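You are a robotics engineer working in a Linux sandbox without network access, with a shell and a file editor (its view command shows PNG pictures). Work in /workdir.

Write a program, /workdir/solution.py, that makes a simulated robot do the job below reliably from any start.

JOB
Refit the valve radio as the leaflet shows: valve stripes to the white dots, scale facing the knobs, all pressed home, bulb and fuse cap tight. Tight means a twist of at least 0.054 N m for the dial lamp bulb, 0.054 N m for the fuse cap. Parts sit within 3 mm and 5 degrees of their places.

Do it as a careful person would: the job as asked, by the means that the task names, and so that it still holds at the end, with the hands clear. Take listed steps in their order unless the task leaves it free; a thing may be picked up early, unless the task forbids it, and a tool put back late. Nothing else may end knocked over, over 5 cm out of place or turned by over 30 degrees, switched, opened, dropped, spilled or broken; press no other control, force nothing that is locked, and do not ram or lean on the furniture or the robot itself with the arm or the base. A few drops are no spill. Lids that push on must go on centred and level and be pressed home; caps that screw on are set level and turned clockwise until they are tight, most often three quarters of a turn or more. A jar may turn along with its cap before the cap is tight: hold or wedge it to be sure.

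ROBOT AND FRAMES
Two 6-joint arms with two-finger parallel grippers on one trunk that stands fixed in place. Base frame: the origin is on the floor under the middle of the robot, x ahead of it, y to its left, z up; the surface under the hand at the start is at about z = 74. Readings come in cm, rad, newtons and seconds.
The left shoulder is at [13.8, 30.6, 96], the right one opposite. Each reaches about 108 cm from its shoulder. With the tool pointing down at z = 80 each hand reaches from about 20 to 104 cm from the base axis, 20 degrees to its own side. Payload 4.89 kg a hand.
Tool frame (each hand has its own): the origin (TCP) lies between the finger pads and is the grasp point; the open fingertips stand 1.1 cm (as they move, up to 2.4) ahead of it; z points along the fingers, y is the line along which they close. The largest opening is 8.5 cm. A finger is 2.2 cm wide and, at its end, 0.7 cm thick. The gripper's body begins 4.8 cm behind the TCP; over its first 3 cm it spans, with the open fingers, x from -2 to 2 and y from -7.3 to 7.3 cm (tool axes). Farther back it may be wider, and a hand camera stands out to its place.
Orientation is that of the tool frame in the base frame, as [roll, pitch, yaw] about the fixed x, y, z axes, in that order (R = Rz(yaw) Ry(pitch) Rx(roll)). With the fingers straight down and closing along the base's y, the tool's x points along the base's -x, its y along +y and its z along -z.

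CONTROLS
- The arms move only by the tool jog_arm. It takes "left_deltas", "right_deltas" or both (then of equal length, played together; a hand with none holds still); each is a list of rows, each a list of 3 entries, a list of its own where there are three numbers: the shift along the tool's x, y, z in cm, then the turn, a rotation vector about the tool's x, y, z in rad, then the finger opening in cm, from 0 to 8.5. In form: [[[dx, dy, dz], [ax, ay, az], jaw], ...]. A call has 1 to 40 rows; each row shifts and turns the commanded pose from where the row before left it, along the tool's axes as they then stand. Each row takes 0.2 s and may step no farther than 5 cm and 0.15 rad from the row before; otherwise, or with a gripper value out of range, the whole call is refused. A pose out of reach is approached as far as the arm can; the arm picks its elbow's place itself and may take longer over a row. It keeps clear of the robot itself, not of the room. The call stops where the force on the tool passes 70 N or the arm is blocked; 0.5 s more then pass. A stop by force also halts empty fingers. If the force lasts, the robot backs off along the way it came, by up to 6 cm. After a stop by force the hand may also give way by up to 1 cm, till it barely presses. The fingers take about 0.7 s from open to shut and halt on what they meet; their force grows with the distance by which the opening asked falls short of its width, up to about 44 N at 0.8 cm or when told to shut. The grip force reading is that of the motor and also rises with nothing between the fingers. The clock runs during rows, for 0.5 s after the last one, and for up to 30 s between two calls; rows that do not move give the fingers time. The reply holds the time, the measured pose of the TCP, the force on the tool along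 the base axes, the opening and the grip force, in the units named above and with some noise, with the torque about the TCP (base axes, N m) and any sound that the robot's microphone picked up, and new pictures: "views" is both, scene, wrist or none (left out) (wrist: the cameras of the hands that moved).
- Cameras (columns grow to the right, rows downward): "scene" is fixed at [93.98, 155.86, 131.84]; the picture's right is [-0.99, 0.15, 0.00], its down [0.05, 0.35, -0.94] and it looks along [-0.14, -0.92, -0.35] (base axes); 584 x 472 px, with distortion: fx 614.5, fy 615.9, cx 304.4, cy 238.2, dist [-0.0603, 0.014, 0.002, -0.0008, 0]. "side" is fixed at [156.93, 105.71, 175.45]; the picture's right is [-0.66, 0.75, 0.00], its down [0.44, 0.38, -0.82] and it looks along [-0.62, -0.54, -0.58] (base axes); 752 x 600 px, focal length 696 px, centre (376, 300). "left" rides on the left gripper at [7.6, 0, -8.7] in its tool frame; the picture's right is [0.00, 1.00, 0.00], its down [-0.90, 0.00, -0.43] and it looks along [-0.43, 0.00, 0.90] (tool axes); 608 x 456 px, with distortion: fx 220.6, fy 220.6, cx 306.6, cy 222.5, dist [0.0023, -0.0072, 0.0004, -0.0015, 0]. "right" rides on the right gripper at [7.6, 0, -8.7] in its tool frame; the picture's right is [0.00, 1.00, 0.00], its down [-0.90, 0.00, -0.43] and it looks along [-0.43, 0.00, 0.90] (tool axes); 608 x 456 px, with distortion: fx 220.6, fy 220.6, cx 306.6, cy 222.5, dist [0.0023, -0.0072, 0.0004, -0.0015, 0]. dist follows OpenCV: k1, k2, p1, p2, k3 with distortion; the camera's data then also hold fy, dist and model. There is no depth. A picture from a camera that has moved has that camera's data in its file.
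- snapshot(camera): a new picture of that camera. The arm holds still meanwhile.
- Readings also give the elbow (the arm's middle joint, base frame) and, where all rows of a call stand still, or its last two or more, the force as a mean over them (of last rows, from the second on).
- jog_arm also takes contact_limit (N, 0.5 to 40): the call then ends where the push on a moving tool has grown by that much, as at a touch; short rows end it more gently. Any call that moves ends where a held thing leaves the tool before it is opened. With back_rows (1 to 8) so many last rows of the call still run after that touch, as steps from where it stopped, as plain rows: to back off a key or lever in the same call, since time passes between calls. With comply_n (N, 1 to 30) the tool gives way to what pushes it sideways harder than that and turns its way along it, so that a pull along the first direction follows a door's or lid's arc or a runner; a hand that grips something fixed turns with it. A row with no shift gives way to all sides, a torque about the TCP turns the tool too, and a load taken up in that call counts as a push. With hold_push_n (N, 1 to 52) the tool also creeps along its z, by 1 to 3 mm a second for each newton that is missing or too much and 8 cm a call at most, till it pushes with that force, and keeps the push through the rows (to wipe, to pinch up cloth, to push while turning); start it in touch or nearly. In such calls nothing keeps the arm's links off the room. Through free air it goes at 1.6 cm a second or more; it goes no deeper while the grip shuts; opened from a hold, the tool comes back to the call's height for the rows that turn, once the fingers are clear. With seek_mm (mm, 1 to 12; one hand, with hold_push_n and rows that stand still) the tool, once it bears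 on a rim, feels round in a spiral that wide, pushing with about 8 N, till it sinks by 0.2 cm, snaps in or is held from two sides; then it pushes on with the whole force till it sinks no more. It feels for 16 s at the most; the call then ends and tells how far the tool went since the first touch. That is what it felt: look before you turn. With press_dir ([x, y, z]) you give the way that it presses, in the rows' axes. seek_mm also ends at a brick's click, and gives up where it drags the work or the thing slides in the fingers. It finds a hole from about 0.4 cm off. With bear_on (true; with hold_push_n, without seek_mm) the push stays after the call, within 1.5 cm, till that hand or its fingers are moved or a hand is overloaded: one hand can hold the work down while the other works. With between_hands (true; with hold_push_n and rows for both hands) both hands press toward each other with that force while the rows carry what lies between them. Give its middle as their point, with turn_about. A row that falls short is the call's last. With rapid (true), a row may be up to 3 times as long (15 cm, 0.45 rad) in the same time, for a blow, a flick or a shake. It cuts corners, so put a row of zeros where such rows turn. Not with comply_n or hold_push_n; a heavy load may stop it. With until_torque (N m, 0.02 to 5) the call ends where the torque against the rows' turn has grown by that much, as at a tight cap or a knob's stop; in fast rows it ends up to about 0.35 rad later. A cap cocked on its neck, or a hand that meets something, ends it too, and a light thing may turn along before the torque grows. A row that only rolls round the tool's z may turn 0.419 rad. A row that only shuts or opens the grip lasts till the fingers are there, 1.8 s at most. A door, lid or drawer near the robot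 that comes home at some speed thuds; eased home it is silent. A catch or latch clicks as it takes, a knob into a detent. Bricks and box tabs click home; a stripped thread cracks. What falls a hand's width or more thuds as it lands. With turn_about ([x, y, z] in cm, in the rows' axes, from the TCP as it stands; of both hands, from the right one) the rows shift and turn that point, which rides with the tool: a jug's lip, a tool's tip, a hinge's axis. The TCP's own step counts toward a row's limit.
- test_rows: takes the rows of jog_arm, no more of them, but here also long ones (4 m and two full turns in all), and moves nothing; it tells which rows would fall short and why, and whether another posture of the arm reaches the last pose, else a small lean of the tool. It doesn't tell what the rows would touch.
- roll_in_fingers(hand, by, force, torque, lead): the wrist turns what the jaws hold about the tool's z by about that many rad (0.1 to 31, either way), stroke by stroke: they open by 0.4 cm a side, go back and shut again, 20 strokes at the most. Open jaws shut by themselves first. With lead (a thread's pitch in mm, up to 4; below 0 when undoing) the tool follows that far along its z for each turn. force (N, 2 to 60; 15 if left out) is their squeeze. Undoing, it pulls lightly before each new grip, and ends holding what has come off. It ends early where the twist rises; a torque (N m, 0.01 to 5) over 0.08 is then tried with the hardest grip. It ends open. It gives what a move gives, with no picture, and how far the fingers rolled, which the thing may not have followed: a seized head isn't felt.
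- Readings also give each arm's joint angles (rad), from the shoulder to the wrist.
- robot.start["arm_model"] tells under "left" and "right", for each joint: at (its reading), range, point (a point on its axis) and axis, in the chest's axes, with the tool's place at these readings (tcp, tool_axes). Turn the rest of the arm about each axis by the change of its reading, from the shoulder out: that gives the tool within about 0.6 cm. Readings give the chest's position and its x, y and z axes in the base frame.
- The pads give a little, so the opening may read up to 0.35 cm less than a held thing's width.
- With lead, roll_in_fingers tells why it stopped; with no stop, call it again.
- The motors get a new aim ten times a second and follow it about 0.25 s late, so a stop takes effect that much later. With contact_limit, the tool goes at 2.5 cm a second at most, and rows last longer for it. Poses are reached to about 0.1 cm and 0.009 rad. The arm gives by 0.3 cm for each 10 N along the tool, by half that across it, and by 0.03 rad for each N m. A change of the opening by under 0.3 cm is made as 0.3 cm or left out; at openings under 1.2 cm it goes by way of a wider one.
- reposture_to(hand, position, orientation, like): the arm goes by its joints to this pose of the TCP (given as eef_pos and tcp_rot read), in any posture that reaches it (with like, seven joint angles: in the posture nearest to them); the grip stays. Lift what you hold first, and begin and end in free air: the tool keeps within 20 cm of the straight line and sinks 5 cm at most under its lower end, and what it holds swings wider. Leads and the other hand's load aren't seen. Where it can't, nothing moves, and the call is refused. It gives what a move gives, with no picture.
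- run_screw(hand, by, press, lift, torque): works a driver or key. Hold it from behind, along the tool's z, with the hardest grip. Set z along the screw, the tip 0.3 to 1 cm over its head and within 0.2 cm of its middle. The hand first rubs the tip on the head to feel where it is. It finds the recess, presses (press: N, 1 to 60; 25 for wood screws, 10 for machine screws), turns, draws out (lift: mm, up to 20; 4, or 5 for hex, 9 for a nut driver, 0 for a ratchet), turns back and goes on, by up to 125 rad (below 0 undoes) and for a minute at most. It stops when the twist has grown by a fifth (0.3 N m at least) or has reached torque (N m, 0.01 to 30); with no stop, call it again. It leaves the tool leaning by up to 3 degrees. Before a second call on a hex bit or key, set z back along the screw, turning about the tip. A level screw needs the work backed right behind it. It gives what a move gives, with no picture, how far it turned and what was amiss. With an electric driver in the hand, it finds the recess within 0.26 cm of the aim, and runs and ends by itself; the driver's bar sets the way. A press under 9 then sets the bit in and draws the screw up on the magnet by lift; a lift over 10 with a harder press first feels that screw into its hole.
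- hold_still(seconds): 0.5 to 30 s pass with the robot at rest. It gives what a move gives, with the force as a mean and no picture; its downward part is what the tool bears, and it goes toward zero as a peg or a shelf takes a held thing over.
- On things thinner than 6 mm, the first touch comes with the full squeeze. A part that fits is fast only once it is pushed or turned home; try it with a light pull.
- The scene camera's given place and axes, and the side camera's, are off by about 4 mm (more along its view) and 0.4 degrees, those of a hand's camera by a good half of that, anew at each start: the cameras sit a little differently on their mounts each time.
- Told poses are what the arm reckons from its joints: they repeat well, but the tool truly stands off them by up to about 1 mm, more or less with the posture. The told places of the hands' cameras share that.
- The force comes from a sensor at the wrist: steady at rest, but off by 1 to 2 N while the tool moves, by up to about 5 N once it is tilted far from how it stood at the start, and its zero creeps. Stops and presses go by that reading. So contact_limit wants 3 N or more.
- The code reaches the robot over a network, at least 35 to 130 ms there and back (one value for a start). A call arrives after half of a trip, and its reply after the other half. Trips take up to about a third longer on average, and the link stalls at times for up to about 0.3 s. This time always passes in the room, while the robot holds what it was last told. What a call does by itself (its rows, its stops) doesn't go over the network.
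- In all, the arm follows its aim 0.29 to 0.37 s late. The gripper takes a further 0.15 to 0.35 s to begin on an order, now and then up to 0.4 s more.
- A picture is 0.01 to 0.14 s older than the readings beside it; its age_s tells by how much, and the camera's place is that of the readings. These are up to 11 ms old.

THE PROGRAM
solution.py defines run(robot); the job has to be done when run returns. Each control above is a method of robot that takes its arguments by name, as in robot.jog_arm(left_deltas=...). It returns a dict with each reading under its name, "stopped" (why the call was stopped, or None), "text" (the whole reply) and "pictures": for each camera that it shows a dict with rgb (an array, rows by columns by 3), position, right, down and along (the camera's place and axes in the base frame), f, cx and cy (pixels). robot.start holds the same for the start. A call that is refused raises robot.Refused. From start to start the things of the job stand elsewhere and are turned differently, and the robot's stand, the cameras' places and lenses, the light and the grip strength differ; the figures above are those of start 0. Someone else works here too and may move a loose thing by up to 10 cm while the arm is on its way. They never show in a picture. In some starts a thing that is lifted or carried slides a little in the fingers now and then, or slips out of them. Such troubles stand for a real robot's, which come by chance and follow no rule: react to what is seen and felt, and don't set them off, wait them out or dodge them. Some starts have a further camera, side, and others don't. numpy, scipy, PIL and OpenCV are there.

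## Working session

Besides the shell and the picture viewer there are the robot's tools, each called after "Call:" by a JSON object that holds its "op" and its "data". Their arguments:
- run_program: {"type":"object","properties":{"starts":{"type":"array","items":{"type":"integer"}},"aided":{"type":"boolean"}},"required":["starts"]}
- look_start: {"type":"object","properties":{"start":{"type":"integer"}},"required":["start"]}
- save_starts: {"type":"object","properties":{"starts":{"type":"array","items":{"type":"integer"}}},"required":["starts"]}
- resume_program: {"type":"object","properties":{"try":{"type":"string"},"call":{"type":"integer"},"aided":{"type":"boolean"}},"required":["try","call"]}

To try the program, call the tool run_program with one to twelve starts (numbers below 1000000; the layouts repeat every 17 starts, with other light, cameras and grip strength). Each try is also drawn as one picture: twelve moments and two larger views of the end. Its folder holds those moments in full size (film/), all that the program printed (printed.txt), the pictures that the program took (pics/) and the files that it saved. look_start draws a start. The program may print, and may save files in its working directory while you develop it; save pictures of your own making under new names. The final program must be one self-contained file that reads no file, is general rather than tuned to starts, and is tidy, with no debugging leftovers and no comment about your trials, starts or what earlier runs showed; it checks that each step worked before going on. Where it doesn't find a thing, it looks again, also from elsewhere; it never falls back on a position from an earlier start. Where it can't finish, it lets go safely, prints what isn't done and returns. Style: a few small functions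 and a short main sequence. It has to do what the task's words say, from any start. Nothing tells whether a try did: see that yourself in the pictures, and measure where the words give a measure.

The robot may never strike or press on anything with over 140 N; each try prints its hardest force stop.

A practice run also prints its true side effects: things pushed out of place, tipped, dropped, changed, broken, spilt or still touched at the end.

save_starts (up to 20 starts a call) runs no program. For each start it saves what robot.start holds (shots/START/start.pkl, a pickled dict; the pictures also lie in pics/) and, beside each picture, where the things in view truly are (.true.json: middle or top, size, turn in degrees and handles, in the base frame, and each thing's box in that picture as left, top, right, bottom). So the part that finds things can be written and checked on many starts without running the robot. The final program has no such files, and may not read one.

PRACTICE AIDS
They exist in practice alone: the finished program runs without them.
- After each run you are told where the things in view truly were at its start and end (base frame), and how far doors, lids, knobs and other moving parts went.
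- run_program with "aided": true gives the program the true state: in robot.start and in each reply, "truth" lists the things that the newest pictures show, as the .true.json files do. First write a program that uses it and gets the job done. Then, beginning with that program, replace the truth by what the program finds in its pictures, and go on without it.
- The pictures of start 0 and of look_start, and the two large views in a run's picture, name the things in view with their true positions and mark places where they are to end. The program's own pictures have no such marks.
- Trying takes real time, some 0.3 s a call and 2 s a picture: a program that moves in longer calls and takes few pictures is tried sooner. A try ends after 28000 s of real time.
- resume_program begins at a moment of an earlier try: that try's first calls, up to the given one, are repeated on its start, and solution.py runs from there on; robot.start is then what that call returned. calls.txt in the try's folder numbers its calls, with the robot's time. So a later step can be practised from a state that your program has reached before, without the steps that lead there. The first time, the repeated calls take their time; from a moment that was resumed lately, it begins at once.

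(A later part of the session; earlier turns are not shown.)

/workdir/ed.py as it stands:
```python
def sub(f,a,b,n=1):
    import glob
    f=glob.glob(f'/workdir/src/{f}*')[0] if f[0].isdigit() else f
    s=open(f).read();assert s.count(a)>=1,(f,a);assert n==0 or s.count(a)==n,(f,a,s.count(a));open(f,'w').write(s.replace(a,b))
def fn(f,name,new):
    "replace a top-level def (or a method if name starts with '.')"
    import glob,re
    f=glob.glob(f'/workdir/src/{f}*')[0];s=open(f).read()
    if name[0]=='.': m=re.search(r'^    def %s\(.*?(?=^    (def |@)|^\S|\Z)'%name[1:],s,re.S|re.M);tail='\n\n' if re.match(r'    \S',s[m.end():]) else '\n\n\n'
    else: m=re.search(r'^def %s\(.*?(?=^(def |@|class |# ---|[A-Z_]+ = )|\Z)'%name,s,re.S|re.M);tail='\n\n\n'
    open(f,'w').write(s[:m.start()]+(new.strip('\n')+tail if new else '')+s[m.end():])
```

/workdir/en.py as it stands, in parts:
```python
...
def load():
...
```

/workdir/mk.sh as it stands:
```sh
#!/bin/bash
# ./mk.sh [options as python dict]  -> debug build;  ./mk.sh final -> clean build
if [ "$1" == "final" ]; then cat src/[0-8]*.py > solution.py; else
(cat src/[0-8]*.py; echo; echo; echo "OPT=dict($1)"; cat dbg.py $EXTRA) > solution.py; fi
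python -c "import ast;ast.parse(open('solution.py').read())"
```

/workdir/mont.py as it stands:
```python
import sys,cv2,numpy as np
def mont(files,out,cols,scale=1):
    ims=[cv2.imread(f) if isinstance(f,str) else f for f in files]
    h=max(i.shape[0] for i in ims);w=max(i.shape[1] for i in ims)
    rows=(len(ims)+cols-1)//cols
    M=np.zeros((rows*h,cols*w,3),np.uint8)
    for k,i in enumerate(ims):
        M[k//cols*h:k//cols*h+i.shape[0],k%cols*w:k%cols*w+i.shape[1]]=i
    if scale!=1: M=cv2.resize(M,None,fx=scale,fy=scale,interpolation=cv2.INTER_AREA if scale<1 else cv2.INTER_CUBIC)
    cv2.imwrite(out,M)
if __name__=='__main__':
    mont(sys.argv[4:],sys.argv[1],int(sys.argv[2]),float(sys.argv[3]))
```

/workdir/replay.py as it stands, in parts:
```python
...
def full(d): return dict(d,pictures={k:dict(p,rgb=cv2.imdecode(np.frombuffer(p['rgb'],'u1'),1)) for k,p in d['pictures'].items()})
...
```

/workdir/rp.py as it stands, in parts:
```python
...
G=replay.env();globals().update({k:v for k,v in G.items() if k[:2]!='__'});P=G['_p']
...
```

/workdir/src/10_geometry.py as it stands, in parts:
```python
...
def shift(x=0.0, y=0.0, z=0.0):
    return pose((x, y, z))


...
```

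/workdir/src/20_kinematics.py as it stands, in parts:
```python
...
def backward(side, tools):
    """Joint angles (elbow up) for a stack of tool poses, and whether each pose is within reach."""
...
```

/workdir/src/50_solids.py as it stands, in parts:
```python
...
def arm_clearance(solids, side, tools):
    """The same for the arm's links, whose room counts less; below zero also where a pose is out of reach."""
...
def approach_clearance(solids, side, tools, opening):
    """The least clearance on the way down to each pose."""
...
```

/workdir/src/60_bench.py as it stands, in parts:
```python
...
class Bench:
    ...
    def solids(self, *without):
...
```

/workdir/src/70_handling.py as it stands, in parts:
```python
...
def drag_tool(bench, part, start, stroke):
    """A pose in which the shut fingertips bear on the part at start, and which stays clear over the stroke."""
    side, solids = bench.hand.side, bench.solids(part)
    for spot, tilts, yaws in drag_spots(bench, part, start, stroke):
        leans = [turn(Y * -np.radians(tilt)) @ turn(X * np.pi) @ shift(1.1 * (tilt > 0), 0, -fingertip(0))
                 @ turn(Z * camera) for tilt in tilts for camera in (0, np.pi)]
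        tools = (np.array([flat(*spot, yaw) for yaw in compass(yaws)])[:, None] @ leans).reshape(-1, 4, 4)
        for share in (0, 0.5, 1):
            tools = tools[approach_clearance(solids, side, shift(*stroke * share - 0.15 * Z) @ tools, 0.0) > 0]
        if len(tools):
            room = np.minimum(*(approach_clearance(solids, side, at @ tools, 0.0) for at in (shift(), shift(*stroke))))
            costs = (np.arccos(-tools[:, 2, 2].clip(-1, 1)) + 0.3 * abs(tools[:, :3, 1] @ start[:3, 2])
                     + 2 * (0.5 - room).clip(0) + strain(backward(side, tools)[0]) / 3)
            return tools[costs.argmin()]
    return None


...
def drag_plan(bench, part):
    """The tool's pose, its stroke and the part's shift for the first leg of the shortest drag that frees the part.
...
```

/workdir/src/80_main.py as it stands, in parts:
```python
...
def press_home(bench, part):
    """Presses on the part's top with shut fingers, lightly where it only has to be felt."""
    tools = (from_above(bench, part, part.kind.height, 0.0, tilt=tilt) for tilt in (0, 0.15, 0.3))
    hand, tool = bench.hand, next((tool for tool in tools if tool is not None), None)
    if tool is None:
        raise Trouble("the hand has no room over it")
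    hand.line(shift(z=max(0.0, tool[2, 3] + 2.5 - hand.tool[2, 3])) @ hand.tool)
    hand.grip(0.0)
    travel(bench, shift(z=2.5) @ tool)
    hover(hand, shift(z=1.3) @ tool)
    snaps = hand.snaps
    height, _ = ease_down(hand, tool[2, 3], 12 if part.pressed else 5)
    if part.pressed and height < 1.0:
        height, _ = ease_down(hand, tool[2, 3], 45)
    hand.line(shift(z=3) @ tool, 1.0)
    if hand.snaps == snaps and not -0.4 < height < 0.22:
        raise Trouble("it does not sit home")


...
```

```bash
cd /workdir && python - <<'E'
from ed import *
sub('80','if part.pressed and height < 1.0:','if part.pressed and height < 0.8:')
sub('70','''            room = np.minimum(*(approach_clearance(solids, side, at @ tools, 0.0) for at in (shift(), shift(*stroke))))
''','''            room = np.minimum(*(approach_clearance(solids, side, at @ tools, 0.0) for at in (shift(), shift(*stroke))))
            room = np.minimum(room, 0.5 + 2 * arm_clearance(solids, side, shift(*stroke - 2 * Z) @ tools))
''')
E
./mk.sh "upto=19,troubles=6,until=3500"; time python t124.py 2>&1 | head -1; python - <<'E' 2>&1 | tail -12
from rp import *
G['_log']=lambda *a:None
run='runs/037_start124';L=replay.load(run)
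G['_R']=R=type('R',(),dict(r=None,start=replay.full(L[0][3]),truth={}))();b=G['_restore'](R,f'{run}/state_n1163.pkl')
p=b.parts[14];so=b.solids(p);tool,stroke,_=drag_plan(b,p)
print(tool.round(2), backward(-1,tool[None]))
E
```

```text
planned [108.79 -47.57  78.64] [-10.     0.24   0.  ] [array([0.81]), array([0.01]), array([0.84]), array([0.26]), array([0.34]), array([-0.45])]
[[  0.78  -0.38   0.49 108.79]
 [ -0.32  -0.92  -0.2  -47.57]
 [  0.53   0.    -0.85  78.64]
 [  0.     0.     0.     1.  ]] (array([[-0.16,  1.52,  0.16,  2.23,  1.7 , -2.94]]), array([ True]))
real	0m5.790s
user	0m5.874s
sys	0m0.093s
```

```bash
cd /workdir && python - <<'E'
from ed import *
sub('70','''            room = np.minimum(room, 0.5 + 2 * arm_clearance(solids, side, shift(*stroke - 2 * Z) @ tools))
''','')
E
diff -r src bak/src_037; ./mk.sh final && cp solution.py bak/solution_038.py && cp -r src bak/src_038 && wc solution.py && grep -n "open(\|pickle\|truth\|OPT\|_log" solution.py; python -m pyflakes solution.py 2>&1 | tail -5
```

```text
diff -r src/80_main.py bak/src_037/80_main.py
27c27
<     if part.pressed and height < 0.8:
---
>     if part.pressed and height < 1.0:
  2305  15106 115084 solution.py
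python3.13: No module named pyflakes
```

Call:
{"op": "run_program", "data": {"starts": [136,137,138,139,140,141,142,143,144,145,146,147], "aided": false}}

```text
start 136: the program ran to its end; ended at 1853 s after 1037 calls; force stops 0; side effects: none; picture: runs/038_start136/film.png
truly, at the start (base frame, cm): radio chassis middle [76.9, 24.9, 78.8], turned -135.0 degrees; mains fuse middle [48.6, 8.9, 76.4], turned -129.0 degrees; tuning scale middle [48.6, 1.0, 81.2], turned 141.0 degrees; rectifier valve middle [106.0, 39.9, 75.5], turned -136.0 degrees; output valve middle [71.3, 51.6, 75.5], turned 35.0 degrees; detector valve middle [61.1, 39.4, 75.4], turned 161.0 degrees; amplifier valve middle [109.9, 31.8, 75.4], turned 77.0 degrees; mixer valve middle [83.6, 45.5, 75.4], turned -130.0 degrees; square coil can middle [104.2, 56.1, 75.5], turned 137.0 degrees; square coil can middle [73.5, 57.3, 75.5], turned 85.0 degrees; smoothing capacitor middle [95.5, 65.3, 75.5], turned 46.0 degrees; voltage plug middle [83.8, 65.4, 75.0], turned -153.0 degrees; telescopic aerial middle [106.3, 47.6, 80.1], turned -45.0 degrees; round screening can middle [64.7, 2.6, 79.5], turned -129.0 degrees; round screening can middle [60.8, -2.2, 79.5], turned -129.0 degrees; control knob middle [59.9, 6.2, 77.1], turned -129.0 degrees
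truly, at the end (base frame, cm): radio chassis middle [76.9, 24.9, 78.8], turned -135.0 degrees; mains fuse middle [48.6, 8.9, 76.4], turned -129.0 degrees; tuning scale middle [81.7, 15.7, 83.6], turned -135.0 degrees; rectifier valve middle [85.2, 34.9, 81.9], turned -44.0 degrees; output valve middle [80.5, 30.3, 81.6], turned -44.0 degrees; detector valve middle [76.0, 25.8, 81.0], turned -45.0 degrees; amplifier valve middle [115.7, 28.4, 75.4], turned -109.0 degrees; mixer valve middle [66.8, 16.6, 81.0], turned -45.0 degrees; square coil can middle [74.1, 14.9, 80.8], turned 135.0 degrees; square coil can middle [78.7, 19.5, 80.8], turned 135.0 degrees; smoothing capacitor middle [83.9, 24.6, 80.9], turned 135.0 degrees; voltage plug middle [83.8, 65.4, 75.0], turned -153.0 degrees; telescopic aerial middle [94.2, 28.8, 82.4], turned -90.0 degrees; round screening can middle [64.7, 2.6, 79.5], turned -129.0 degrees; round screening can middle [60.8, -2.2, 79.5], turned -129.0 degrees; control knob middle [59.9, 6.2, 77.1], turned -129.0 degrees
amplifier: the fingers can't get at it
amplifier: the fingers can't get at it
amplifier: the fingers can't get at it
amplifier: the fingers can't get at it
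amplifier: the fingers can't get at it
amplifier: the fingers can't get at it
amplifier: the fingers can't get at it
amplifier: the fingers can't get at it
amplifier: the fingers can't get at it
amplifier: the fingers can't get at it
Stopped: the amplifier could not be fitted.
Not fitted: amplifier, screening can, screening can, fuse, plug, fuse cap, knob, knob, knob.

start 137: the program ran to its end; ended at 2373 s after 1342 calls; force stops 0; side effects: none; picture: runs/038_start137/film.png
truly, at the start (base frame, cm): radio chassis middle [73.4, 28.5, 78.8], turned -135.0 degrees; mains fuse middle [47.1, 11.7, 76.4], turned -151.0 degrees; tuning scale middle [44.2, 4.4, 81.2], turned 119.0 degrees; rectifier valve middle [108.3, 49.3, 75.5], turned 77.0 degrees; output valve middle [74.0, 51.8, 75.5], turned -99.0 degrees; detector valve middle [74.3, 62.4, 77.6], turned 167.0 degrees; amplifier valve middle [101.1, 38.0, 75.4], turned -45.0 degrees; mixer valve middle [104.4, 45.6, 77.6], turned -106.0 degrees; square coil can middle [102.1, 58.7, 75.5], turned 131.0 degrees; square coil can middle [57.2, 33.0, 75.5], turned -163.0 degrees; smoothing capacitor middle [70.7, 58.4, 75.5], turned -106.0 degrees; voltage plug middle [67.5, 48.6, 75.0], turned 126.0 degrees; telescopic aerial middle [102.7, 51.1, 80.1], turned -45.0 degrees; round screening can middle [59.7, -0.1, 79.5], turned -151.0 degrees; round screening can middle [54.3, -3.1, 79.5], turned -151.0 degrees; control knob middle [56.6, 5.0, 77.1], turned -151.0 degrees
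truly, at the end (base frame, cm): radio chassis middle [73.3, 28.5, 78.8], turned -135.0 degrees; tuning scale middle [78.2, 19.3, 83.6], turned -135.0 degrees; rectifier valve middle [81.6, 38.6, 81.9], turned -45.0 degrees; output valve middle [77.0, 34.0, 81.6], turned -44.0 degrees; detector valve middle [72.4, 29.4, 81.0], turned -44.0 degrees; amplifier valve middle [67.8, 24.8, 81.0], turned -44.0 degrees; mixer valve middle [63.3, 20.2, 81.0], turned -45.0 degrees; square coil can middle [75.2, 23.1, 80.8], turned 135.0 degrees; square coil can middle [70.6, 18.5, 80.9], turned 135.0 degrees; smoothing capacitor middle [80.3, 28.2, 80.9], turned 135.0 degrees; voltage plug middle [72.9, 39.5, 79.1], turned 135.0 degrees; telescopic aerial middle [90.6, 32.4, 82.4], turned -105.0 degrees; round screening can middle [67.8, 24.8, 82.0], turned -121.0 degrees; round screening can middle [63.2, 20.2, 82.0], turned -150.0 degrees; control knob middle [67.5, 34.3, 79.9], turned -120.0 degrees; control knob middle [58.3, 25.1, 79.9], turned -120.0 degrees
amplifier: the fingers did not close on it
All parts are fitted.

start 138: the program ran to its end; ended at 2260 s after 1288 calls; force stops 0; side effects: none; picture: runs/038_start138/film.png
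truly, at the start (base frame, cm): radio chassis middle [73.4, 28.5, 78.8], turned -135.0 degrees; mains fuse middle [40.5, 15.7, 76.4], turned -140.0 degrees; tuning scale middle [38.9, 7.9, 81.2], turned 130.0 degrees; rectifier valve middle [98.3, 46.7, 79.6], turned -45.0 degrees; output valve middle [68.8, 56.1, 75.5], turned -23.0 degrees; detector valve middle [72.5, 50.3, 75.4], turned 98.0 degrees; amplifier valve middle [88.8, 71.7, 75.4], turned -156.0 degrees; mixer valve middle [95.2, 36.7, 75.4], turned 144.0 degrees; square coil can middle [92.1, 61.7, 78.5], turned -45.0 degrees; square coil can middle [77.9, 67.6, 75.5], turned 109.0 degrees; smoothing capacitor middle [108.1, 46.1, 75.5], turned -3.0 degrees; voltage plug middle [69.7, 44.3, 75.0], turned -61.0 degrees; telescopic aerial middle [102.7, 51.1, 80.1], turned -45.0 degrees; round screening can middle [55.0, 6.3, 79.5], turned -140.0 degrees; round screening can middle [50.2, 2.3, 79.5], turned -140.0 degrees; control knob middle [51.0, 10.8, 77.1], turned -140.0 degrees
truly, at the end (base frame, cm): radio chassis middle [73.4, 28.5, 78.8], turned -135.0 degrees; tuning scale middle [78.2, 19.3, 83.6], turned -135.0 degrees; rectifier valve middle [81.7, 38.5, 81.9], turned -45.0 degrees; output valve middle [77.1, 33.9, 81.6], turned -44.0 degrees; detector valve middle [72.5, 29.3, 81.0], turned -44.0 degrees; amplifier valve middle [67.9, 24.8, 81.0], turned -45.0 degrees; mixer valve middle [63.3, 20.2, 81.0], turned -45.0 degrees; square coil can middle [75.3, 23.1, 80.8], turned -135.0 degrees; square coil can middle [70.7, 18.5, 80.8], turned 135.0 degrees; smoothing capacitor middle [80.4, 28.2, 80.9], turned 135.0 degrees; voltage plug middle [73.0, 39.5, 79.1], turned 135.0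 degrees; telescopic aerial middle [90.7, 32.4, 82.4], turned -90.0 degrees; round screening can middle [63.3, 20.1, 82.0], turned -150.0 degrees; round screening can middle [67.9, 24.7, 82.0], turned -105.0 degrees; control knob middle [67.5, 34.3, 79.9], turned -120.0 degrees; control knob middle [58.3, 25.1, 79.9], turned -120.0 degrees
All parts are fitted.

start 139: the program ran to its end; ended at 2380 s after 1344 calls; force stops 0; side effects: none; picture: runs/038_start139/film.png
truly, at the start (base frame, cm): radio chassis middle [76.9, 32.0, 78.8], turned -135.0 degrees; mains fuse middle [48.7, 20.8, 76.4], turned -139.0 degrees; tuning scale middle [47.3, 13.0, 81.2], turned 131.0 degrees; rectifier valve middle [100.8, 38.8, 75.5], turned 158.0 degrees; output valve middle [76.8, 54.6, 75.5], turned 45.0 degrees; detector valve middle [82.8, 73.2, 75.4], turned 100.0 degrees; amplifier valve middle [65.4, 54.9, 75.4], turned 56.0 degrees; mixer valve middle [69.1, 46.2, 75.4], turned 26.0 degrees; square coil can middle [96.1, 66.3, 78.5], turned -46.0 degrees; square coil can middle [107.2, 47.2, 75.5], turned 46.0 degrees; smoothing capacitor middle [70.0, 57.6, 75.5], turned 14.0 degrees; voltage plug middle [78.3, 67.4, 75.0], turned 25.0 degrees; telescopic aerial middle [106.5, 55.5, 80.1], turned -46.0 degrees; round screening can middle [63.4, 11.7, 79.5], turned -139.0 degrees; round screening can middle [58.7, 7.6, 79.5], turned -139.0 degrees; control knob middle [59.3, 16.1, 77.1], turned -139.0 degrees
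truly, at the end (base frame, cm): radio chassis middle [76.9, 32.0, 78.8], turned -135.0 degrees; mains fuse middle [81.1, 47.6, 80.4], turned -120.0 degrees; tuning scale middle [81.7, 22.8, 83.6], turned -135.0 degrees; rectifier valve middle [85.2, 42.1, 81.9], turned -45.0 degrees; output valve middle [80.6, 37.5, 81.6], turned -45.0 degrees; detector valve middle [76.0, 32.9, 81.0], turned -45.0 degrees; amplifier valve middle [71.4, 28.3, 81.0], turned -45.0 degrees; mixer valve middle [66.8, 23.7, 81.0], turned -45.0 degrees; square coil can middle [78.8, 26.6, 80.8], turned -135.0 degrees; square coil can middle [74.2, 22.0, 80.8], turned 135.0 degrees; smoothing capacitor middle [83.9, 31.7, 80.9], turned 135.0 degrees; voltage plug middle [76.5, 43.0, 79.1], turned 135.0 degrees; telescopic aerial middle [94.2, 35.9, 82.4], turned -106.0 degrees; round screening can middle [66.8, 23.7, 82.0], turned -135.0 degrees; round screening can middle [71.4, 28.3, 82.0], turned -120.0 degrees; control knob middle [66.5, 33.2, 79.9], turned -122.0 degrees
All parts are fitted.

start 140: the program ran to its end; ended at 2417 s after 1309 calls; force stops 0; side effects: none; picture: runs/038_start140/film.png
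truly, at the start (base frame, cm): radio chassis middle [73.7, 29.3, 78.8], turned 38.0 degrees; mains fuse middle [42.6, 14.9, 76.4], turned -131.0 degrees; tuning scale middle [42.4, 6.9, 81.2], turned 139.0 degrees; rectifier valve middle [104.3, 42.8, 75.5], turned -165.0 degrees; output valve middle [90.3, 70.5, 75.5], turned 136.0 degrees; detector valve middle [88.5, 47.5, 78.7], turned -45.0 degrees; amplifier valve middle [69.1, 56.8, 75.4], turned 104.0 degrees; mixer valve middle [107.3, 48.1, 75.4], turned 117.0 degrees; square coil can middle [97.4, 37.8, 75.5], turned -129.0 degrees; square coil can middle [62.4, 47.4, 75.5], turned 12.0 degrees; smoothing capacitor middle [72.9, 46.1, 75.6], turned 103.0 degrees; voltage plug middle [74.3, 63.8, 75.4], turned 21.0 degrees; telescopic aerial middle [102.7, 51.1, 80.1], turned -45.0 degrees; round screening can middle [58.5, 8.1, 79.5], turned -131.0 degrees; round screening can middle [54.5, 3.4, 79.5], turned -131.0 degrees; control knob middle [53.8, 11.9, 77.1], turned -131.0 degrees
truly, at the end (base frame, cm): radio chassis middle [73.7, 29.4, 78.8], turned 38.0 degrees; tuning scale middle [69.9, 39.0, 83.6], turned 38.0 degrees; rectifier valve middle [64.2, 20.4, 81.9], turned 129.0 degrees; output valve middle [69.3, 24.4, 81.6], turned 128.0 degrees; detector valve middle [74.5, 28.4, 81.0], turned 127.0 degrees; amplifier valve middle [79.6, 32.4, 81.0], turned 129.0 degrees; mixer valve middle [84.7, 36.4, 81.0], turned 128.0 degrees; square coil can middle [72.5, 35.0, 80.8], turned -52.0 degrees; square coil can middle [77.6, 38.9, 80.8], turned -52.0 degrees; smoothing capacitor middle [66.7, 30.5, 80.9], turned 128.0 degrees; voltage plug middle [72.7, 18.4, 79.1], turned 128.0 degrees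; telescopic aerial middle [56.0, 27.6, 82.4], turned -112.0 degrees; round screening can middle [84.7, 36.4, 82.0], turned -127.0 degrees; round screening can middle [79.6, 32.4, 82.0], turned -97.0 degrees; control knob middle [78.8, 22.9, 79.9], turned -111.0 degrees; control knob middle [89.0, 30.8, 79.9], turned -111.0 degrees
All parts are fitted.

start 141: the program ran to its end; ended at 2676 s after 1451 calls; force stops 0; side effects: none; picture: runs/038_start141/film.png
truly, at the start (base frame, cm): radio chassis middle [72.0, -36.8, 78.8], turned 180.0 degrees; mains fuse middle [42.0, -22.3, 76.4], turned 179.0 degrees; tuning scale middle [35.7, -27.2, 81.2], turned 89.0 degrees; rectifier valve middle [103.1, -12.6, 75.5], turned 175.0 degrees; output valve middle [90.9, -18.7, 75.5], turned 78.0 degrees; detector valve middle [82.0, -18.9, 75.4], turned -38.0 degrees; amplifier valve middle [80.9, -50.8, 75.4], turned 48.0 degrees; mixer valve middle [90.3, -12.6, 75.4], turned 118.0 degrees; square coil can middle [103.3, -48.8, 75.5], turned -24.0 degrees; square coil can middle [83.6, -13.6, 75.5], turned 56.0 degrees; smoothing capacitor middle [70.8, -14.5, 75.5], turned -66.0 degrees; voltage plug middle [111.0, -47.5, 75.0], turned 72.0 degrees; telescopic aerial middle [107.9, -42.6, 80.1], turned -91.0 degrees; round screening can middle [46.9, -38.8, 79.5], turned 179.0 degrees; round screening can middle [40.7, -38.7, 79.5], turned 179.0 degrees; control knob middle [46.8, -32.8, 77.1], turned 179.0 degrees
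truly, at the end (base frame, cm): radio chassis middle [72.0, -36.8, 78.8], turned 180.0 degrees; tuning scale middle [68.9, -46.8, 83.6], turned 180.0 degrees; rectifier valve middle [84.9, -35.6, 81.9], turned -90.0 degrees; output valve middle [78.5, -35.5, 81.6], turned -90.0 degrees; detector valve middle [72.0, -35.5, 81.0], turned -90.0 degrees; amplifier valve middle [65.5, -35.5, 81.0], turned -90.0 degrees; mixer valve middle [59.0, -35.5, 81.0], turned -89.0 degrees; square coil can middle [63.0, -41.9, 80.8], turned 90.0 degrees; square coil can middle [69.5, -41.9, 80.8], turned 90.0 degrees; smoothing capacitor middle [76.7, -41.9, 80.9], turned 90.0 degrees; voltage plug middle [79.5, -28.7, 79.1], turned 90.0 degrees; telescopic aerial middle [87.0, -46.2, 82.4], turned 180.0 degrees; round screening can middle [59.0, -35.5, 82.0], turned 179.0 degrees; round screening can middle [65.5, -35.5, 82.0], turned -165.0 degrees; control knob middle [65.5, -28.5, 79.9], turned -135.0 degrees; control knob middle [59.0, -28.5, 79.9], turned -150.0 degrees
All parts are fitted.

start 142: the program ran to its end; ended at 2698 s after 1446 calls; force stops 0; side effects: none; picture: runs/038_start142/film.png
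truly, at the start (base frame, cm): radio chassis middle [73.4, 28.5, 78.8], turned -135.0 degrees; mains fuse middle [45.0, 14.6, 76.4], turned -136.0 degrees; tuning scale middle [44.1, 6.7, 81.2], turned 134.0 degrees; rectifier valve middle [107.9, 53.1, 75.5], turned 129.0 degrees; output valve middle [97.4, 56.4, 79.3], turned -45.0 degrees; detector valve middle [104.8, 43.0, 75.4], turned 121.0 degrees; amplifier valve middle [102.5, 36.5, 75.4], turned -6.0 degrees; mixer valve middle [89.6, 71.1, 75.4], turned -150.0 degrees; square coil can middle [75.9, 51.9, 75.5], turned 116.0 degrees; square coil can middle [77.0, 65.0, 75.5], turned 44.0 degrees; smoothing capacitor middle [64.0, 48.7, 75.5], turned -87.0 degrees; voltage plug middle [86.9, 42.4, 75.0], turned -62.0 degrees; telescopic aerial middle [102.7, 51.1, 80.1], turned -45.0 degrees; round screening can middle [60.3, 6.4, 79.5], turned -136.0 degrees; round screening can middle [55.8, 2.1, 79.5], turned -136.0 degrees; control knob middle [56.0, 10.6, 77.1], turned -136.0 degrees
truly, at the end (base frame, cm): radio chassis middle [73.3, 28.5, 78.8], turned -135.0 degrees; tuning scale middle [78.3, 19.3, 83.6], turned -135.0 degrees; rectifier valve middle [81.7, 38.5, 81.9], turned -46.0 degrees; output valve middle [77.0, 33.9, 81.6], turned -45.0 degrees; detector valve middle [72.5, 29.3, 81.0], turned -45.0 degrees; amplifier valve middle [67.9, 24.7, 81.0], turned -45.0 degrees; mixer valve middle [63.3, 20.2, 81.0], turned -45.0 degrees; square coil can middle [75.2, 23.1, 80.8], turned 135.0 degrees; square coil can middle [70.6, 18.5, 80.8], turned 135.0 degrees; smoothing capacitor middle [80.4, 28.2, 80.9], turned 135.0 degrees; voltage plug middle [72.9, 39.5, 79.1], turned 135.0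 degrees; telescopic aerial middle [90.6, 32.4, 82.4], turned -106.0 degrees; round screening can middle [67.8, 24.7, 82.0], turned -120.0 degrees; round screening can middle [63.3, 20.2, 82.0], turned -150.0 degrees; control knob middle [67.5, 34.3, 79.9], turned -121.0 degrees; control knob middle [58.3, 25.1, 79.9], turned -105.0 degrees
All parts are fitted.

start 143: the program ran to its end; ended at 2451 s after 1390 calls; force stops 0; side effects: none; picture: runs/038_start143/film.png
truly, at the start (base frame, cm): radio chassis middle [64.9, 35.4, 78.8], turned 135.0 degrees; mains fuse middle [47.0, 20.4, 76.4], turned -141.0 degrees; tuning scale middle [45.3, 12.6, 81.2], turned 129.0 degrees; rectifier valve middle [103.8, 49.3, 75.5], turned -128.0 degrees; output valve middle [83.3, 47.7, 75.5], turned 108.0 degrees; detector valve middle [82.1, 40.9, 75.4], turned -14.0 degrees; amplifier valve middle [107.6, 60.5, 75.4], turned -168.0 degrees; mixer valve middle [69.1, 56.3, 75.4], turned 173.0 degrees; square coil can middle [97.5, 42.1, 75.5], turned 95.0 degrees; square coil can middle [109.0, 54.1, 75.5], turned 87.0 degrees; smoothing capacitor middle [75.3, 57.6, 75.5], turned 38.0 degrees; voltage plug middle [98.7, 69.0, 75.0], turned -135.0 degrees; telescopic aerial middle [102.7, 58.2, 80.1], turned -45.0 degrees; round screening can middle [61.4, 10.9, 79.5], turned -141.0 degrees; round screening can middle [56.5, 6.9, 79.5], turned -141.0 degrees; control knob middle [57.5, 15.4, 77.1], turned -141.0 degrees
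truly, at the end (base frame, cm): radio chassis middle [65.0, 35.4, 78.8], turned 135.0 degrees; mains fuse middle [80.6, 31.2, 80.4], turned -135.0 degrees; tuning scale middle [55.8, 30.6, 83.6], turned 135.0 degrees; rectifier valve middle [75.1, 27.1, 81.9], turned -135.0 degrees; output valve middle [70.5, 31.7, 81.6], turned -135.0 degrees; detector valve middle [65.9, 36.3, 81.0], turned -135.0 degrees; amplifier valve middle [61.2, 40.9, 81.0], turned -134.0 degrees; mixer valve middle [56.6, 45.4, 81.0], turned -135.0 degrees; square coil can middle [59.6, 33.5, 80.8], turned 45.0 degrees; square coil can middle [55.0, 38.1, 80.8], turned 45.0 degrees; smoothing capacitor middle [64.8, 28.3, 80.9], turned -135.0 degrees; voltage plug middle [76.0, 35.8, 79.1], turned 45.0 degrees; telescopic aerial middle [68.9, 18.1, 82.4], turned -46.0 degrees; round screening can middle [61.2, 40.9, 82.0], turned -120.0 degrees; round screening can middle [56.6, 45.5, 82.0], turned -120.0 degrees; control knob middle [66.2, 45.8, 79.9], turned -105.0 degrees
All parts are fitted.

start 144: the program ran to its end; ended at 2292 s after 1278 calls; force stops 0; side effects: none; picture: runs/038_start144/film.png
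truly, at the start (base frame, cm): radio chassis middle [73.4, 28.5, 78.8], turned -135.0 degrees; mains fuse middle [45.3, 11.6, 76.4], turned -149.0 degrees; tuning scale middle [42.6, 4.1, 81.2], turned 121.0 degrees; rectifier valve middle [74.5, 64.1, 75.5], turned -138.0 degrees; output valve middle [67.7, 47.7, 75.5], turned 72.0 degrees; detector valve middle [88.5, 47.6, 78.7], turned -45.0 degrees; amplifier valve middle [108.1, 44.9, 75.4], turned 64.0 degrees; mixer valve middle [102.3, 58.0, 75.4], turned 49.0 degrees; square coil can middle [73.0, 53.7, 75.5], turned -170.0 degrees; square coil can middle [97.4, 32.3, 75.5], turned 55.0 degrees; smoothing capacitor middle [101.4, 36.6, 75.5], turned -18.0 degrees; voltage plug middle [66.1, 53.0, 75.0], turned 109.0 degrees; telescopic aerial middle [102.7, 51.2, 80.1], turned -45.0 degrees; round screening can middle [58.3, 0.3, 79.5], turned -149.0 degrees; round screening can middle [53.0, -3.0, 79.5], turned -149.0 degrees; control knob middle [55.0, 5.3, 77.1], turned -149.0 degrees
truly, at the end (base frame, cm): radio chassis middle [73.3, 28.5, 78.8], turned -135.0 degrees; tuning scale middle [78.2, 19.3, 83.6], turned -135.0 degrees; rectifier valve middle [81.7, 38.6, 81.9], turned -45.0 degrees; output valve middle [77.0, 33.9, 81.6], turned -45.0 degrees; detector valve middle [72.5, 29.4, 81.0], turned -45.0 degrees; amplifier valve middle [67.9, 24.8, 81.0], turned -45.0 degrees; mixer valve middle [63.3, 20.2, 81.0], turned -45.0 degrees; square coil can middle [75.2, 23.1, 80.8], turned 135.0 degrees; square coil can middle [70.6, 18.5, 80.8], turned 135.0 degrees; smoothing capacitor middle [80.4, 28.2, 80.9], turned 135.0 degrees; voltage plug middle [73.0, 39.5, 79.1], turned 135.0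 degrees; telescopic aerial middle [90.6, 32.4, 82.4], turned -105.0 degrees; round screening can middle [67.9, 24.8, 82.0], turned -121.0 degrees; round screening can middle [63.3, 20.2, 82.0], turned -150.0 degrees; control knob middle [62.9, 29.7, 79.9], turned -120.0 degrees; control knob middle [58.3, 25.1, 79.9], turned -120.0 degrees
All parts are fitted.

start 145: the program ran to its end; ended at 2311 s after 1280 calls; force stops 0; side effects: none; picture: runs/038_start145/film.png
truly, at the start (base frame, cm): radio chassis middle [70.0, -32.9, 78.8], turned 94.0 degrees; mains fuse middle [40.8, -24.5, 76.4], turned -176.0 degrees; tuning scale middle [35.0, -30.0, 81.2], turned 94.0 degrees; rectifier valve middle [102.5, -41.5, 79.6], turned -90.0 degrees; output valve middle [110.6, -48.4, 75.5], turned -25.0 degrees; detector valve middle [85.5, -41.3, 75.4], turned -122.0 degrees; amplifier valve middle [102.8, -34.3, 78.7], turned 57.0 degrees; mixer valve middle [102.0, -53.7, 75.4], turned 101.0 degrees; square coil can middle [91.5, -12.3, 75.5], turned -35.0 degrees; square coil can middle [87.7, -49.6, 75.5], turned -106.0 degrees; smoothing capacitor middle [91.1, -42.8, 75.5], turned -117.0 degrees; voltage plug middle [89.5, -23.9, 75.0], turned 22.0 degrees; telescopic aerial middle [108.8, -41.5, 80.1], turned -90.0 degrees; round screening can middle [47.2, -40.6, 79.5], turned -176.0 degrees; round screening can middle [41.0, -41.1, 79.5], turned -176.0 degrees; control knob middle [46.6, -34.6, 77.1], turned -176.0 degrees
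truly, at the end (base frame, cm): radio chassis middle [70.0, -32.9, 78.8], turned 94.0 degrees; tuning scale middle [59.8, -30.7, 83.6], turned 94.0 degrees; rectifier valve middle [72.1, -45.8, 81.9], turned -176.0 degrees; output valve middle [71.7, -39.3, 81.6], turned -176.0 degrees; detector valve middle [71.2, -32.8, 81.0], turned -176.0 degrees; amplifier valve middle [70.8, -26.3, 81.0], turned -176.0 degrees; mixer valve middle [70.3, -19.9, 81.0], turned -175.0 degrees; square coil can middle [64.2, -24.3, 80.8], turned 4.0 degrees; square coil can middle [64.7, -30.8, 80.8], turned 4.0 degrees; smoothing capacitor middle [65.2, -38.1, 80.9], turned -176.0 degrees; voltage plug middle [78.5, -39.8, 79.1], turned 4.0 degrees; telescopic aerial middle [61.6, -48.6, 82.4], turned -101.0 degrees; round screening can middle [70.3, -19.8, 82.0], turned -131.0 degrees; round screening can middle [70.7, -26.3, 82.0], turned 169.0 degrees; control knob middle [77.7, -25.8, 79.9], turned -161.0 degrees; control knob middle [77.2, -19.3, 79.9], turned -162.0 degrees
All parts are fitted.

start 146: the program ran to its end; ended at 2438 s after 1322 calls; force stops 0; side effects: none; picture: runs/038_start146/film.png
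truly, at the start (base frame, cm): radio chassis middle [76.9, 24.9, 78.8], turned -135.0 degrees; mains fuse middle [53.4, 2.8, 76.4], turned -142.0 degrees; tuning scale middle [51.5, -4.9, 81.2], turned 128.0 degrees; rectifier valve middle [95.2, 22.6, 75.5], turned -134.0 degrees; output valve middle [101.0, 52.9, 79.3], turned -45.0 degrees; detector valve middle [103.7, 56.2, 75.4], turned -127.0 degrees; amplifier valve middle [101.6, 35.5, 75.4], turned 118.0 degrees; mixer valve middle [75.4, 45.4, 75.4], turned 70.0 degrees; square coil can middle [72.0, 54.6, 75.5], turned 133.0 degrees; square coil can middle [83.8, 65.5, 75.5], turned -122.0 degrees; smoothing capacitor middle [110.9, 41.0, 75.5], turned -35.0 degrees; voltage plug middle [57.4, 39.2, 75.0], turned -70.0 degrees; telescopic aerial middle [106.3, 47.6, 80.1], turned -45.0 degrees; round screening can middle [67.6, -7.1, 79.5], turned -142.0 degrees; round screening can middle [62.6, -10.9, 79.5], turned -142.0 degrees; control knob middle [63.7, -2.4, 77.1], turned -142.0 degrees
truly, at the end (base frame, cm): radio chassis middle [76.9, 24.9, 78.8], turned -135.0 degrees; tuning scale middle [81.7, 15.7, 83.6], turned -135.0 degrees; rectifier valve middle [85.2, 35.0, 81.9], turned -44.0 degrees; output valve middle [80.6, 30.4, 81.6], turned -44.0 degrees; detector valve middle [76.0, 25.8, 81.0], turned -45.0 degrees; amplifier valve middle [71.4, 21.3, 81.0], turned -45.0 degrees; mixer valve middle [66.8, 16.7, 81.0], turned -45.0 degrees; square coil can middle [78.7, 19.6, 80.8], turned 135.0 degrees; square coil can middle [74.1, 15.0, 80.8], turned 135.0 degrees; smoothing capacitor middle [83.9, 24.7, 80.9], turned 135.0 degrees; voltage plug middle [76.5, 36.0, 79.1], turned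 135.0 degrees; telescopic aerial middle [94.2, 28.8, 82.4], turned -90.0 degrees; round screening can middle [66.8, 16.7, 82.0], turned -150.0 degrees; round screening can middle [71.4, 21.2, 82.0], turned -105.0 degrees; control knob middle [66.4, 26.2, 79.9], turned -121.0 degrees; control knob middle [61.8, 21.6, 79.9], turned -105.0 degrees
All parts are fitted.

start 147: the program ran to its end; ended at 2427 s after 1393 calls; force stops 0; side effects: none; picture: runs/038_start147/film.png
truly, at the start (base frame, cm): radio chassis middle [70.5, 24.3, 78.8], turned -58.0 degrees; mains fuse middle [46.8, 11.5, 76.4], turned -132.0 degrees; tuning scale middle [46.4, 3.6, 81.2], turned 138.0 degrees; rectifier valve middle [111.0, 42.5, 75.5], turned -166.0 degrees; output valve middle [87.5, 37.0, 75.5], turned 22.0 degrees; detector valve middle [93.6, 33.7, 75.4], turned -98.0 degrees; amplifier valve middle [92.5, 68.4, 75.4], turned 43.0 degrees; mixer valve middle [103.8, 35.4, 75.4], turned 109.0 degrees; square coil can middle [104.8, 56.0, 75.5], turned 132.0 degrees; square coil can middle [97.1, 27.6, 75.5], turned 176.0 degrees; smoothing capacitor middle [83.6, 40.5, 75.5], turned 157.0 degrees; voltage plug middle [72.6, 50.3, 75.0], turned 117.0 degrees; telescopic aerial middle [106.3, 47.6, 80.1], turned -45.0 degrees; round screening can middle [62.6, 4.4, 79.5], turned -132.0 degrees; round screening can middle [58.5, -0.2, 79.5], turned -132.0 degrees; control knob middle [58.0, 8.3, 77.1], turned -132.0 degrees
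truly, at the end (base frame, cm): radio chassis middle [70.5, 24.3, 78.8], turned -58.0 degrees; tuning scale middle [80.4, 27.1, 83.6], turned -58.0 degrees; rectifier valve middle [62.5, 34.6, 81.9], turned 32.0 degrees; output valve middle [66.0, 29.1, 81.6], turned 32.0 degrees; detector valve middle [69.4, 23.6, 81.0], turned 32.0 degrees; amplifier valve middle [72.9, 18.1, 81.0], turned 32.0 degrees; mixer valve middle [76.4, 12.6, 81.0], turned 32.0 degrees; square coil can middle [79.7, 19.5, 80.8], turned -148.0 degrees; square coil can middle [76.2, 24.9, 80.8], turned -148.0 degrees; smoothing capacitor middle [72.3, 31.1, 80.9], turned 32.0 degrees; voltage plug middle [59.7, 26.3, 79.1], turned -148.0 degrees; telescopic aerial middle [70.4, 42.0, 82.4], turned -13.0 degrees; round screening can middle [76.4, 12.7, 82.0], turned -148.0 degrees; round screening can middle [72.9, 18.1, 82.0], turned -117.0 degrees; control knob middle [63.5, 19.9, 79.9], turned -118.0 degrees; control knob middle [70.5, 8.9, 79.9], turned -117.0 degrees
rectifier: the fingers did not close on it
All parts are fitted.
```

View /workdir/runs/038_start136/film.png

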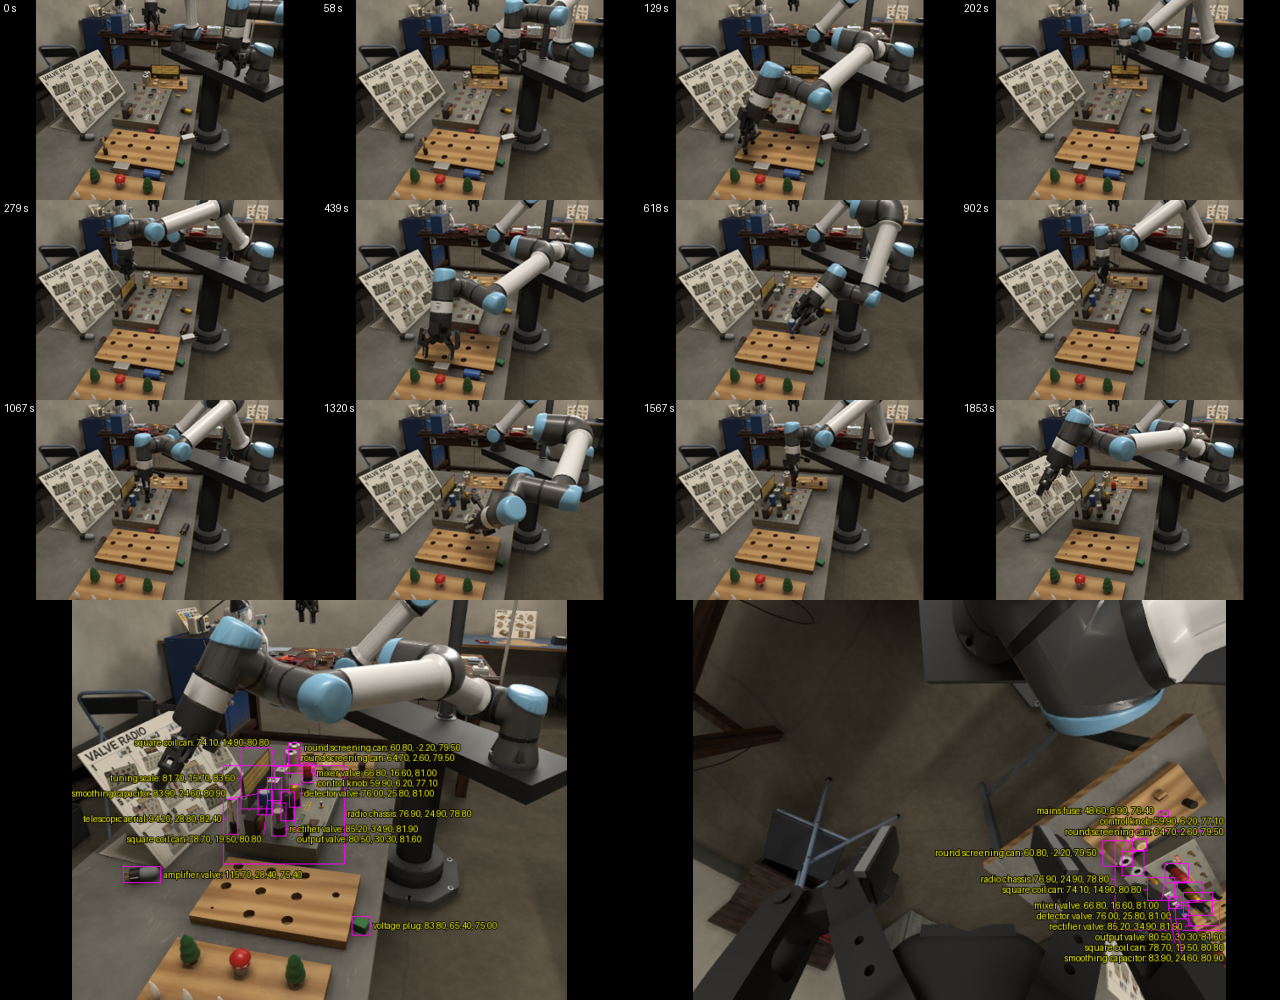

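```bash
cd /workdir; cat fin.py; wc -l runs/038_start136/calls.txt; tail -n 130 runs/038_start136/calls.txt | cut -c1-170 | head -60; ls runs/038_start136/pics | tail -60 | tr '\n' ' '
```

```text
"views of a final-build run from its pics folder"
from rp import *
import json,os
class HH:
    def __init__(s,name): s.name=name;s.side=1 if name=='left' else -1;s.mount=np.eye(4);s.grey=np.float32([106,101,91])
def files(run):
    fs=[f for f in glob.glob(run+'/pics/*.png') if ('left' in f or 'right' in f)]
    fs=sorted(fs,key=lambda f:int(os.path.basename(f).split('_')[0]))
    return [f for f in fs if int(os.path.basename(f).split('_')[0])>0]
def snaps(run):
    return [(int(l.split()[0]),float(l.split()[1])) for l in open(run+'/calls.txt') if 'snapshot' in l]
def fview(f,hands,opening=8.5):
    p=json.load(open(f[:-3]+'json'));p['rgb']=cv2.imread(f)[:,:,::-1]
    told=pose(p['position'],np.c_[p['right'],p['down'],p['along']])
    return View(p,hands['left' if 'left' in os.path.basename(f) else 'right'],told@inverse(CAMERA),opening)
def rebuild(run):
    "bench after the first survey, from the pictures alone"
    H={k:HH(k) for k in ('left','right')};fs=files(run);S=snaps(run);it=iter(fs)
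    for h in H.values(): h.tool=np.eye(4);h.tool[1,3]=0;h.play=lambda *a,**k:True;h.jaw=8.5
    first=fview(fs[0],H).hand
    for h in H.values(): h.tool[1,3]=0 if h is first else 50;h.look=lambda:fview(next(it),H)
    G['look_down']=lambda hand,*a:hand.look();G['swing']=lambda *a:[];G['travel']=lambda *a:None;G['look_at']=lambda b,*a:b.hand.look()
    b=G['overview'].__wrapped__([H['left'],H['right']]) if hasattr(G['overview'],'__wrapped__') else G['overview']([H['left'],H['right']])
    G['calibrate'](b);G['survey'](b)
    return b,H,dict(zip([s[0] for s in S],fs))
1037 runs/038_start136/calls.txt
908 1634.4 s snapshot
909 1642.8 s jog_arm
910 1643.7 s jog_arm
911 1649.8 s jog_arm
912 1649.9 s snapshot
913 1652.4 s jog_arm
914 1652.5 s snapshot
915 1655.0 s jog_arm
916 1655.0 s snapshot
917 1657.6 s jog_arm
918 1657.6 s snapshot
919 1660.0 s jog_arm
920 1660.0 s snapshot
921 1662.1 s jog_arm
922 1662.2 s snapshot
923 1664.3 s jog_arm
924 1664.4 s snapshot
925 1666.5 s jog_arm
926 1666.6 s snapshot
927 1668.9 s jog_arm
928 1669.0 s snapshot
929 1671.1 s jog_arm
930 1671.2 s snapshot
931 1673.3 s jog_arm
932 1673.4 s snapshot
933 1675.7 s jog_arm
934 1675.8 s snapshot
935 1677.9 s jog_arm
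936 1678.0 s snapshot
937 1680.1 s jog_arm
938 1680.2 s snapshot
939 1684.8 s jog_arm
940 1685.0 s snapshot
941 1687.0 s jog_arm
942 1687.0 s snapshot
943 1695.2 s jog_arm
944 1696.1 s jog_arm
945 1698.0 s jog_arm
946 1698.1 s snapshot
947 1700.0 s jog_arm
948 1700.1 s snapshot
949 1708.3 s jog_arm
950 1709.2 s jog_arm
951 1711.1 s jog_arm
952 1711.2 s snapshot
953 1713.1 s jog_arm
954 1713.1 s snapshot
955 1721.0 s jog_arm
956 1721.9 s jog_arm
957 1727.4 s jog_arm
958 1727.4 s snapshot
959 1730.0 s jog_arm
960 1730.0 s snapshot
961 1732.7 s jog_arm
962 1732.8 s snapshot
963 1735.5 s jog_arm
964 1735.5 s snapshot
965 1738.1 s jog_arm
966 1738.1 s snapshot
967 1740.2 s jog_arm
876_left.json 876_left.png 879_left.json 879_left.png 892_left.json 892_left.png 913_left.json 913_left.png 915_left.json 915_left.png 917_left.json 917_left.png 919_left.json 919_left.png 930_left.json 930_left.png 949_left.json 949_left.png 951_left.json 951_left.png 953_left.json 953_left.png 955_left.json 955_left.png 959_left.json 959_left.png 961_left.json 961_left.png 965_left.json 965_left.png 967_left.json 967_left.png 972_left.json 972_left.png 974_left.json 974_left.png 976_left.json 976_left.png 978_left.json 978_left.png 980_left.json 980_left.png 982_left.json 982_left.png 984_left.json 984_left.png 986_left.json 986_left.png 988_left.json 988_left.png 990_left.json 990_left.png 992_left.json 992_left.png 994_left.json 994_left.png 996_left.json 996_left.png 998_left.json 998_left.png 
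```

```bash
cd /workdir && sed -n 320,356p src/70_handling.py; sed -n 450,520p src/70_handling.py; sed -n 60,200p src/80_main.py
```

```text
        move, to_seat = next_move(bench, part, [bench.grasp], goal, away)
        if move is None:
            break
    raise Trouble("there is no place to which this hold can take it")


def put_back(bench):
    """Sets the held part down where it was taken from."""
    hand, part, grasp = bench.hand, bench.load, bench.grasp
    goal = grasp.origin @ inverse(grasp.hold)
    feel = feel_for(bench, part, goal, gap(goal, bench.seats(part)[0])[0] < 1.5)
    travel(bench, shift(z=feel[1] + 1.7) @ grasp.origin)
    try:
        set_in(bench, goal, *feel)
    except Trouble:
        ease_down(hand, grasp.origin[2, 3], 3)
    let_go(bench, goal)


# ---------------------------------------------------------------- freeing a part that can't be grasped

def drag_spots(bench, part, start, stroke):
    """Where the fingertips may bear on the lying part's top, each with the tilts and the count of yaws to try there.

    Where the part's middle is out of reach, its end nearest to the shoulder will do."""
    kind, origin = part.kind, shoulder(bench.hand.side)
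    low, high = kind.bands[0][1:] if kind.bands else (0, kind.height)
    points = apply(start, np.outer([(low + high) / 2 + 0.4 * (len(kind.bands) > 1), low + 0.7, high - 0.7], Z))
    points[:, 2] = 2 * points[:, 2] - bench.floor(points[0])
    if not kind.square and abs(unit(stroke) @ start[:3, 2]) < 0.5:
        points = points[:1] - unit(stroke) * min(0.5, np.linalg.norm(stroke) / 4)
    inward = 0.7 * kind.square * unit((origin - points[0]) * (1, 1, 0))
    nearest = min(points, key=lambda point: np.linalg.norm(point - origin))
    return [(points[0], (0, 15, 30, 45), 24), (points[0] + inward, range(20, 62, 2), 96),
            (nearest + inward, range(30, 70, 2), 96)]


def advance(bench, part, away=None):
    """Handles the part once: carries it on, drags it free or clears a neighbour away. Tells whether it is seated."""
    views = inspect(bench, part)
    for _ in range(3):
        options = grasps(bench.solids(part), bench.hand.side, part)
        move, to_seat = next_move(bench, part, options, part.T, away)
        if not move or close_in(bench, part, move, views):
            break
    if move and pick(bench, part, move):
        return deliver(bench, move, to_seat, away)
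    if move and gap(part.T, bench.seats(part)[0])[0] > 1.0:
        raise Trouble("it is held fast")
    if move:
        return True
    plan = None if is_on_end(part.T) or len(options) > 30 else drag_plan(bench, part)
    if plan:
        drag(bench, part, *plan)
        return False
    if away is not None:
        raise Trouble("the fingers can't get at what is in its way")
    other = in_the_way(bench, part)
    before = other.middle
    advance(bench, other, part.middle)
    if np.linalg.norm(other.middle - before) > 10.5:
        part.cleared += (other,)
    return False


    hand.settle(tool)
    hand.jaw, tight = width + 0.9, False
    for _ in range(int(34 / stroke)):
        part.screwed += hand.roll(stroke)
        tight = bool(hand.stopped) and part.screwed > 6 and final_twist(hand, width)
        if tight or hand.stopped:
            break
        hand.grip(width + 0.9)
        hand.line(shift(z=hand.tool[2, 3] - tool[2, 3]) @ tool, rest=1)
    hand.grip(width + 1.0)
    hand.line(shift(z=HOVER) @ hand.tool, 2.0)
    if not tight:
        part.T = upended(kind, part.T) if part.may_be_upended else part.T
        raise Trouble("it did not get tight")


def recover(bench):
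    """Gets the hand empty and clear after a step went wrong."""
    hand, part = bench.hand, bench.load
    hand.play([hand.tool])
    if bench.is_holding():
        move = hole_move(bench, part, [bench.grasp])
        with contextlib.suppress(Trouble):
            if move:
                deliver(bench, move, False, away=np.zeros(3))
        if bench.is_holding():
            put_back(bench)
    elif part:
        part.T, part.fallen, bench.load = lying(part.kind, *hand.tool[:2, 3], TABLE_Z, 0), True, None
    hand.line(backed_off(hand.tool, max(0.0, 86 - hand.tool[2, 3])), 1.5)


def make_fast(bench, part, snapped):
    if part.name in ("bulb", "fuse cap"):
        screw_tight(bench, part)
    elif not snapped:
        press_home(bench, part)


def fit(bench, part):
    """Takes the part to its place step by step, and recovers from what goes wrong on the way."""
    troubles = 0
    for _ in range(20):
        try:
            if bench.load:
                recover(bench)
            snaps = bench.hand.snaps
            if advance(bench, part):
                make_fast(bench, part, bench.hand.snaps > snaps)
                part.fitted = True
                return
        except Trouble as trouble:
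            print(f"{part.name}: {trouble}")
            troubles += 1
            with contextlib.suppress(Trouble):
                recover(bench)
                if troubles % 3 == 0:
                    survey(bench)
            if troubles == 10:
                break
    raise Trouble(f"the {part.name} could not be fitted")


def withdraw(bench):
    """Sets down what the hand still holds, and lifts it clear."""
    hand = bench.hand
    if bench.is_holding():
        ease_down(hand, TABLE_Z, 3)
        let_go(bench, None)
    hand.line(raised(hand.side, hand.tool, 100))


def run(robot):
    bench = None
    try:
        bench = overview([Hand(robot, "left"), Hand(robot, "right")])
        calibrate(bench)
        survey(bench)
        for part in bench.parts:
            fit(bench, part)
    except Trouble as trouble:
        print(f"Stopped: {trouble}.")
    if bench:
        with contextlib.suppress(Trouble):
            withdraw(bench)
    left = [part.name for part in (bench.parts if bench else leaflet_parts()) if not part.fitted]
    print(f"Not fitted: {', '.join(left)}." if left else "All parts are fitted.")
```

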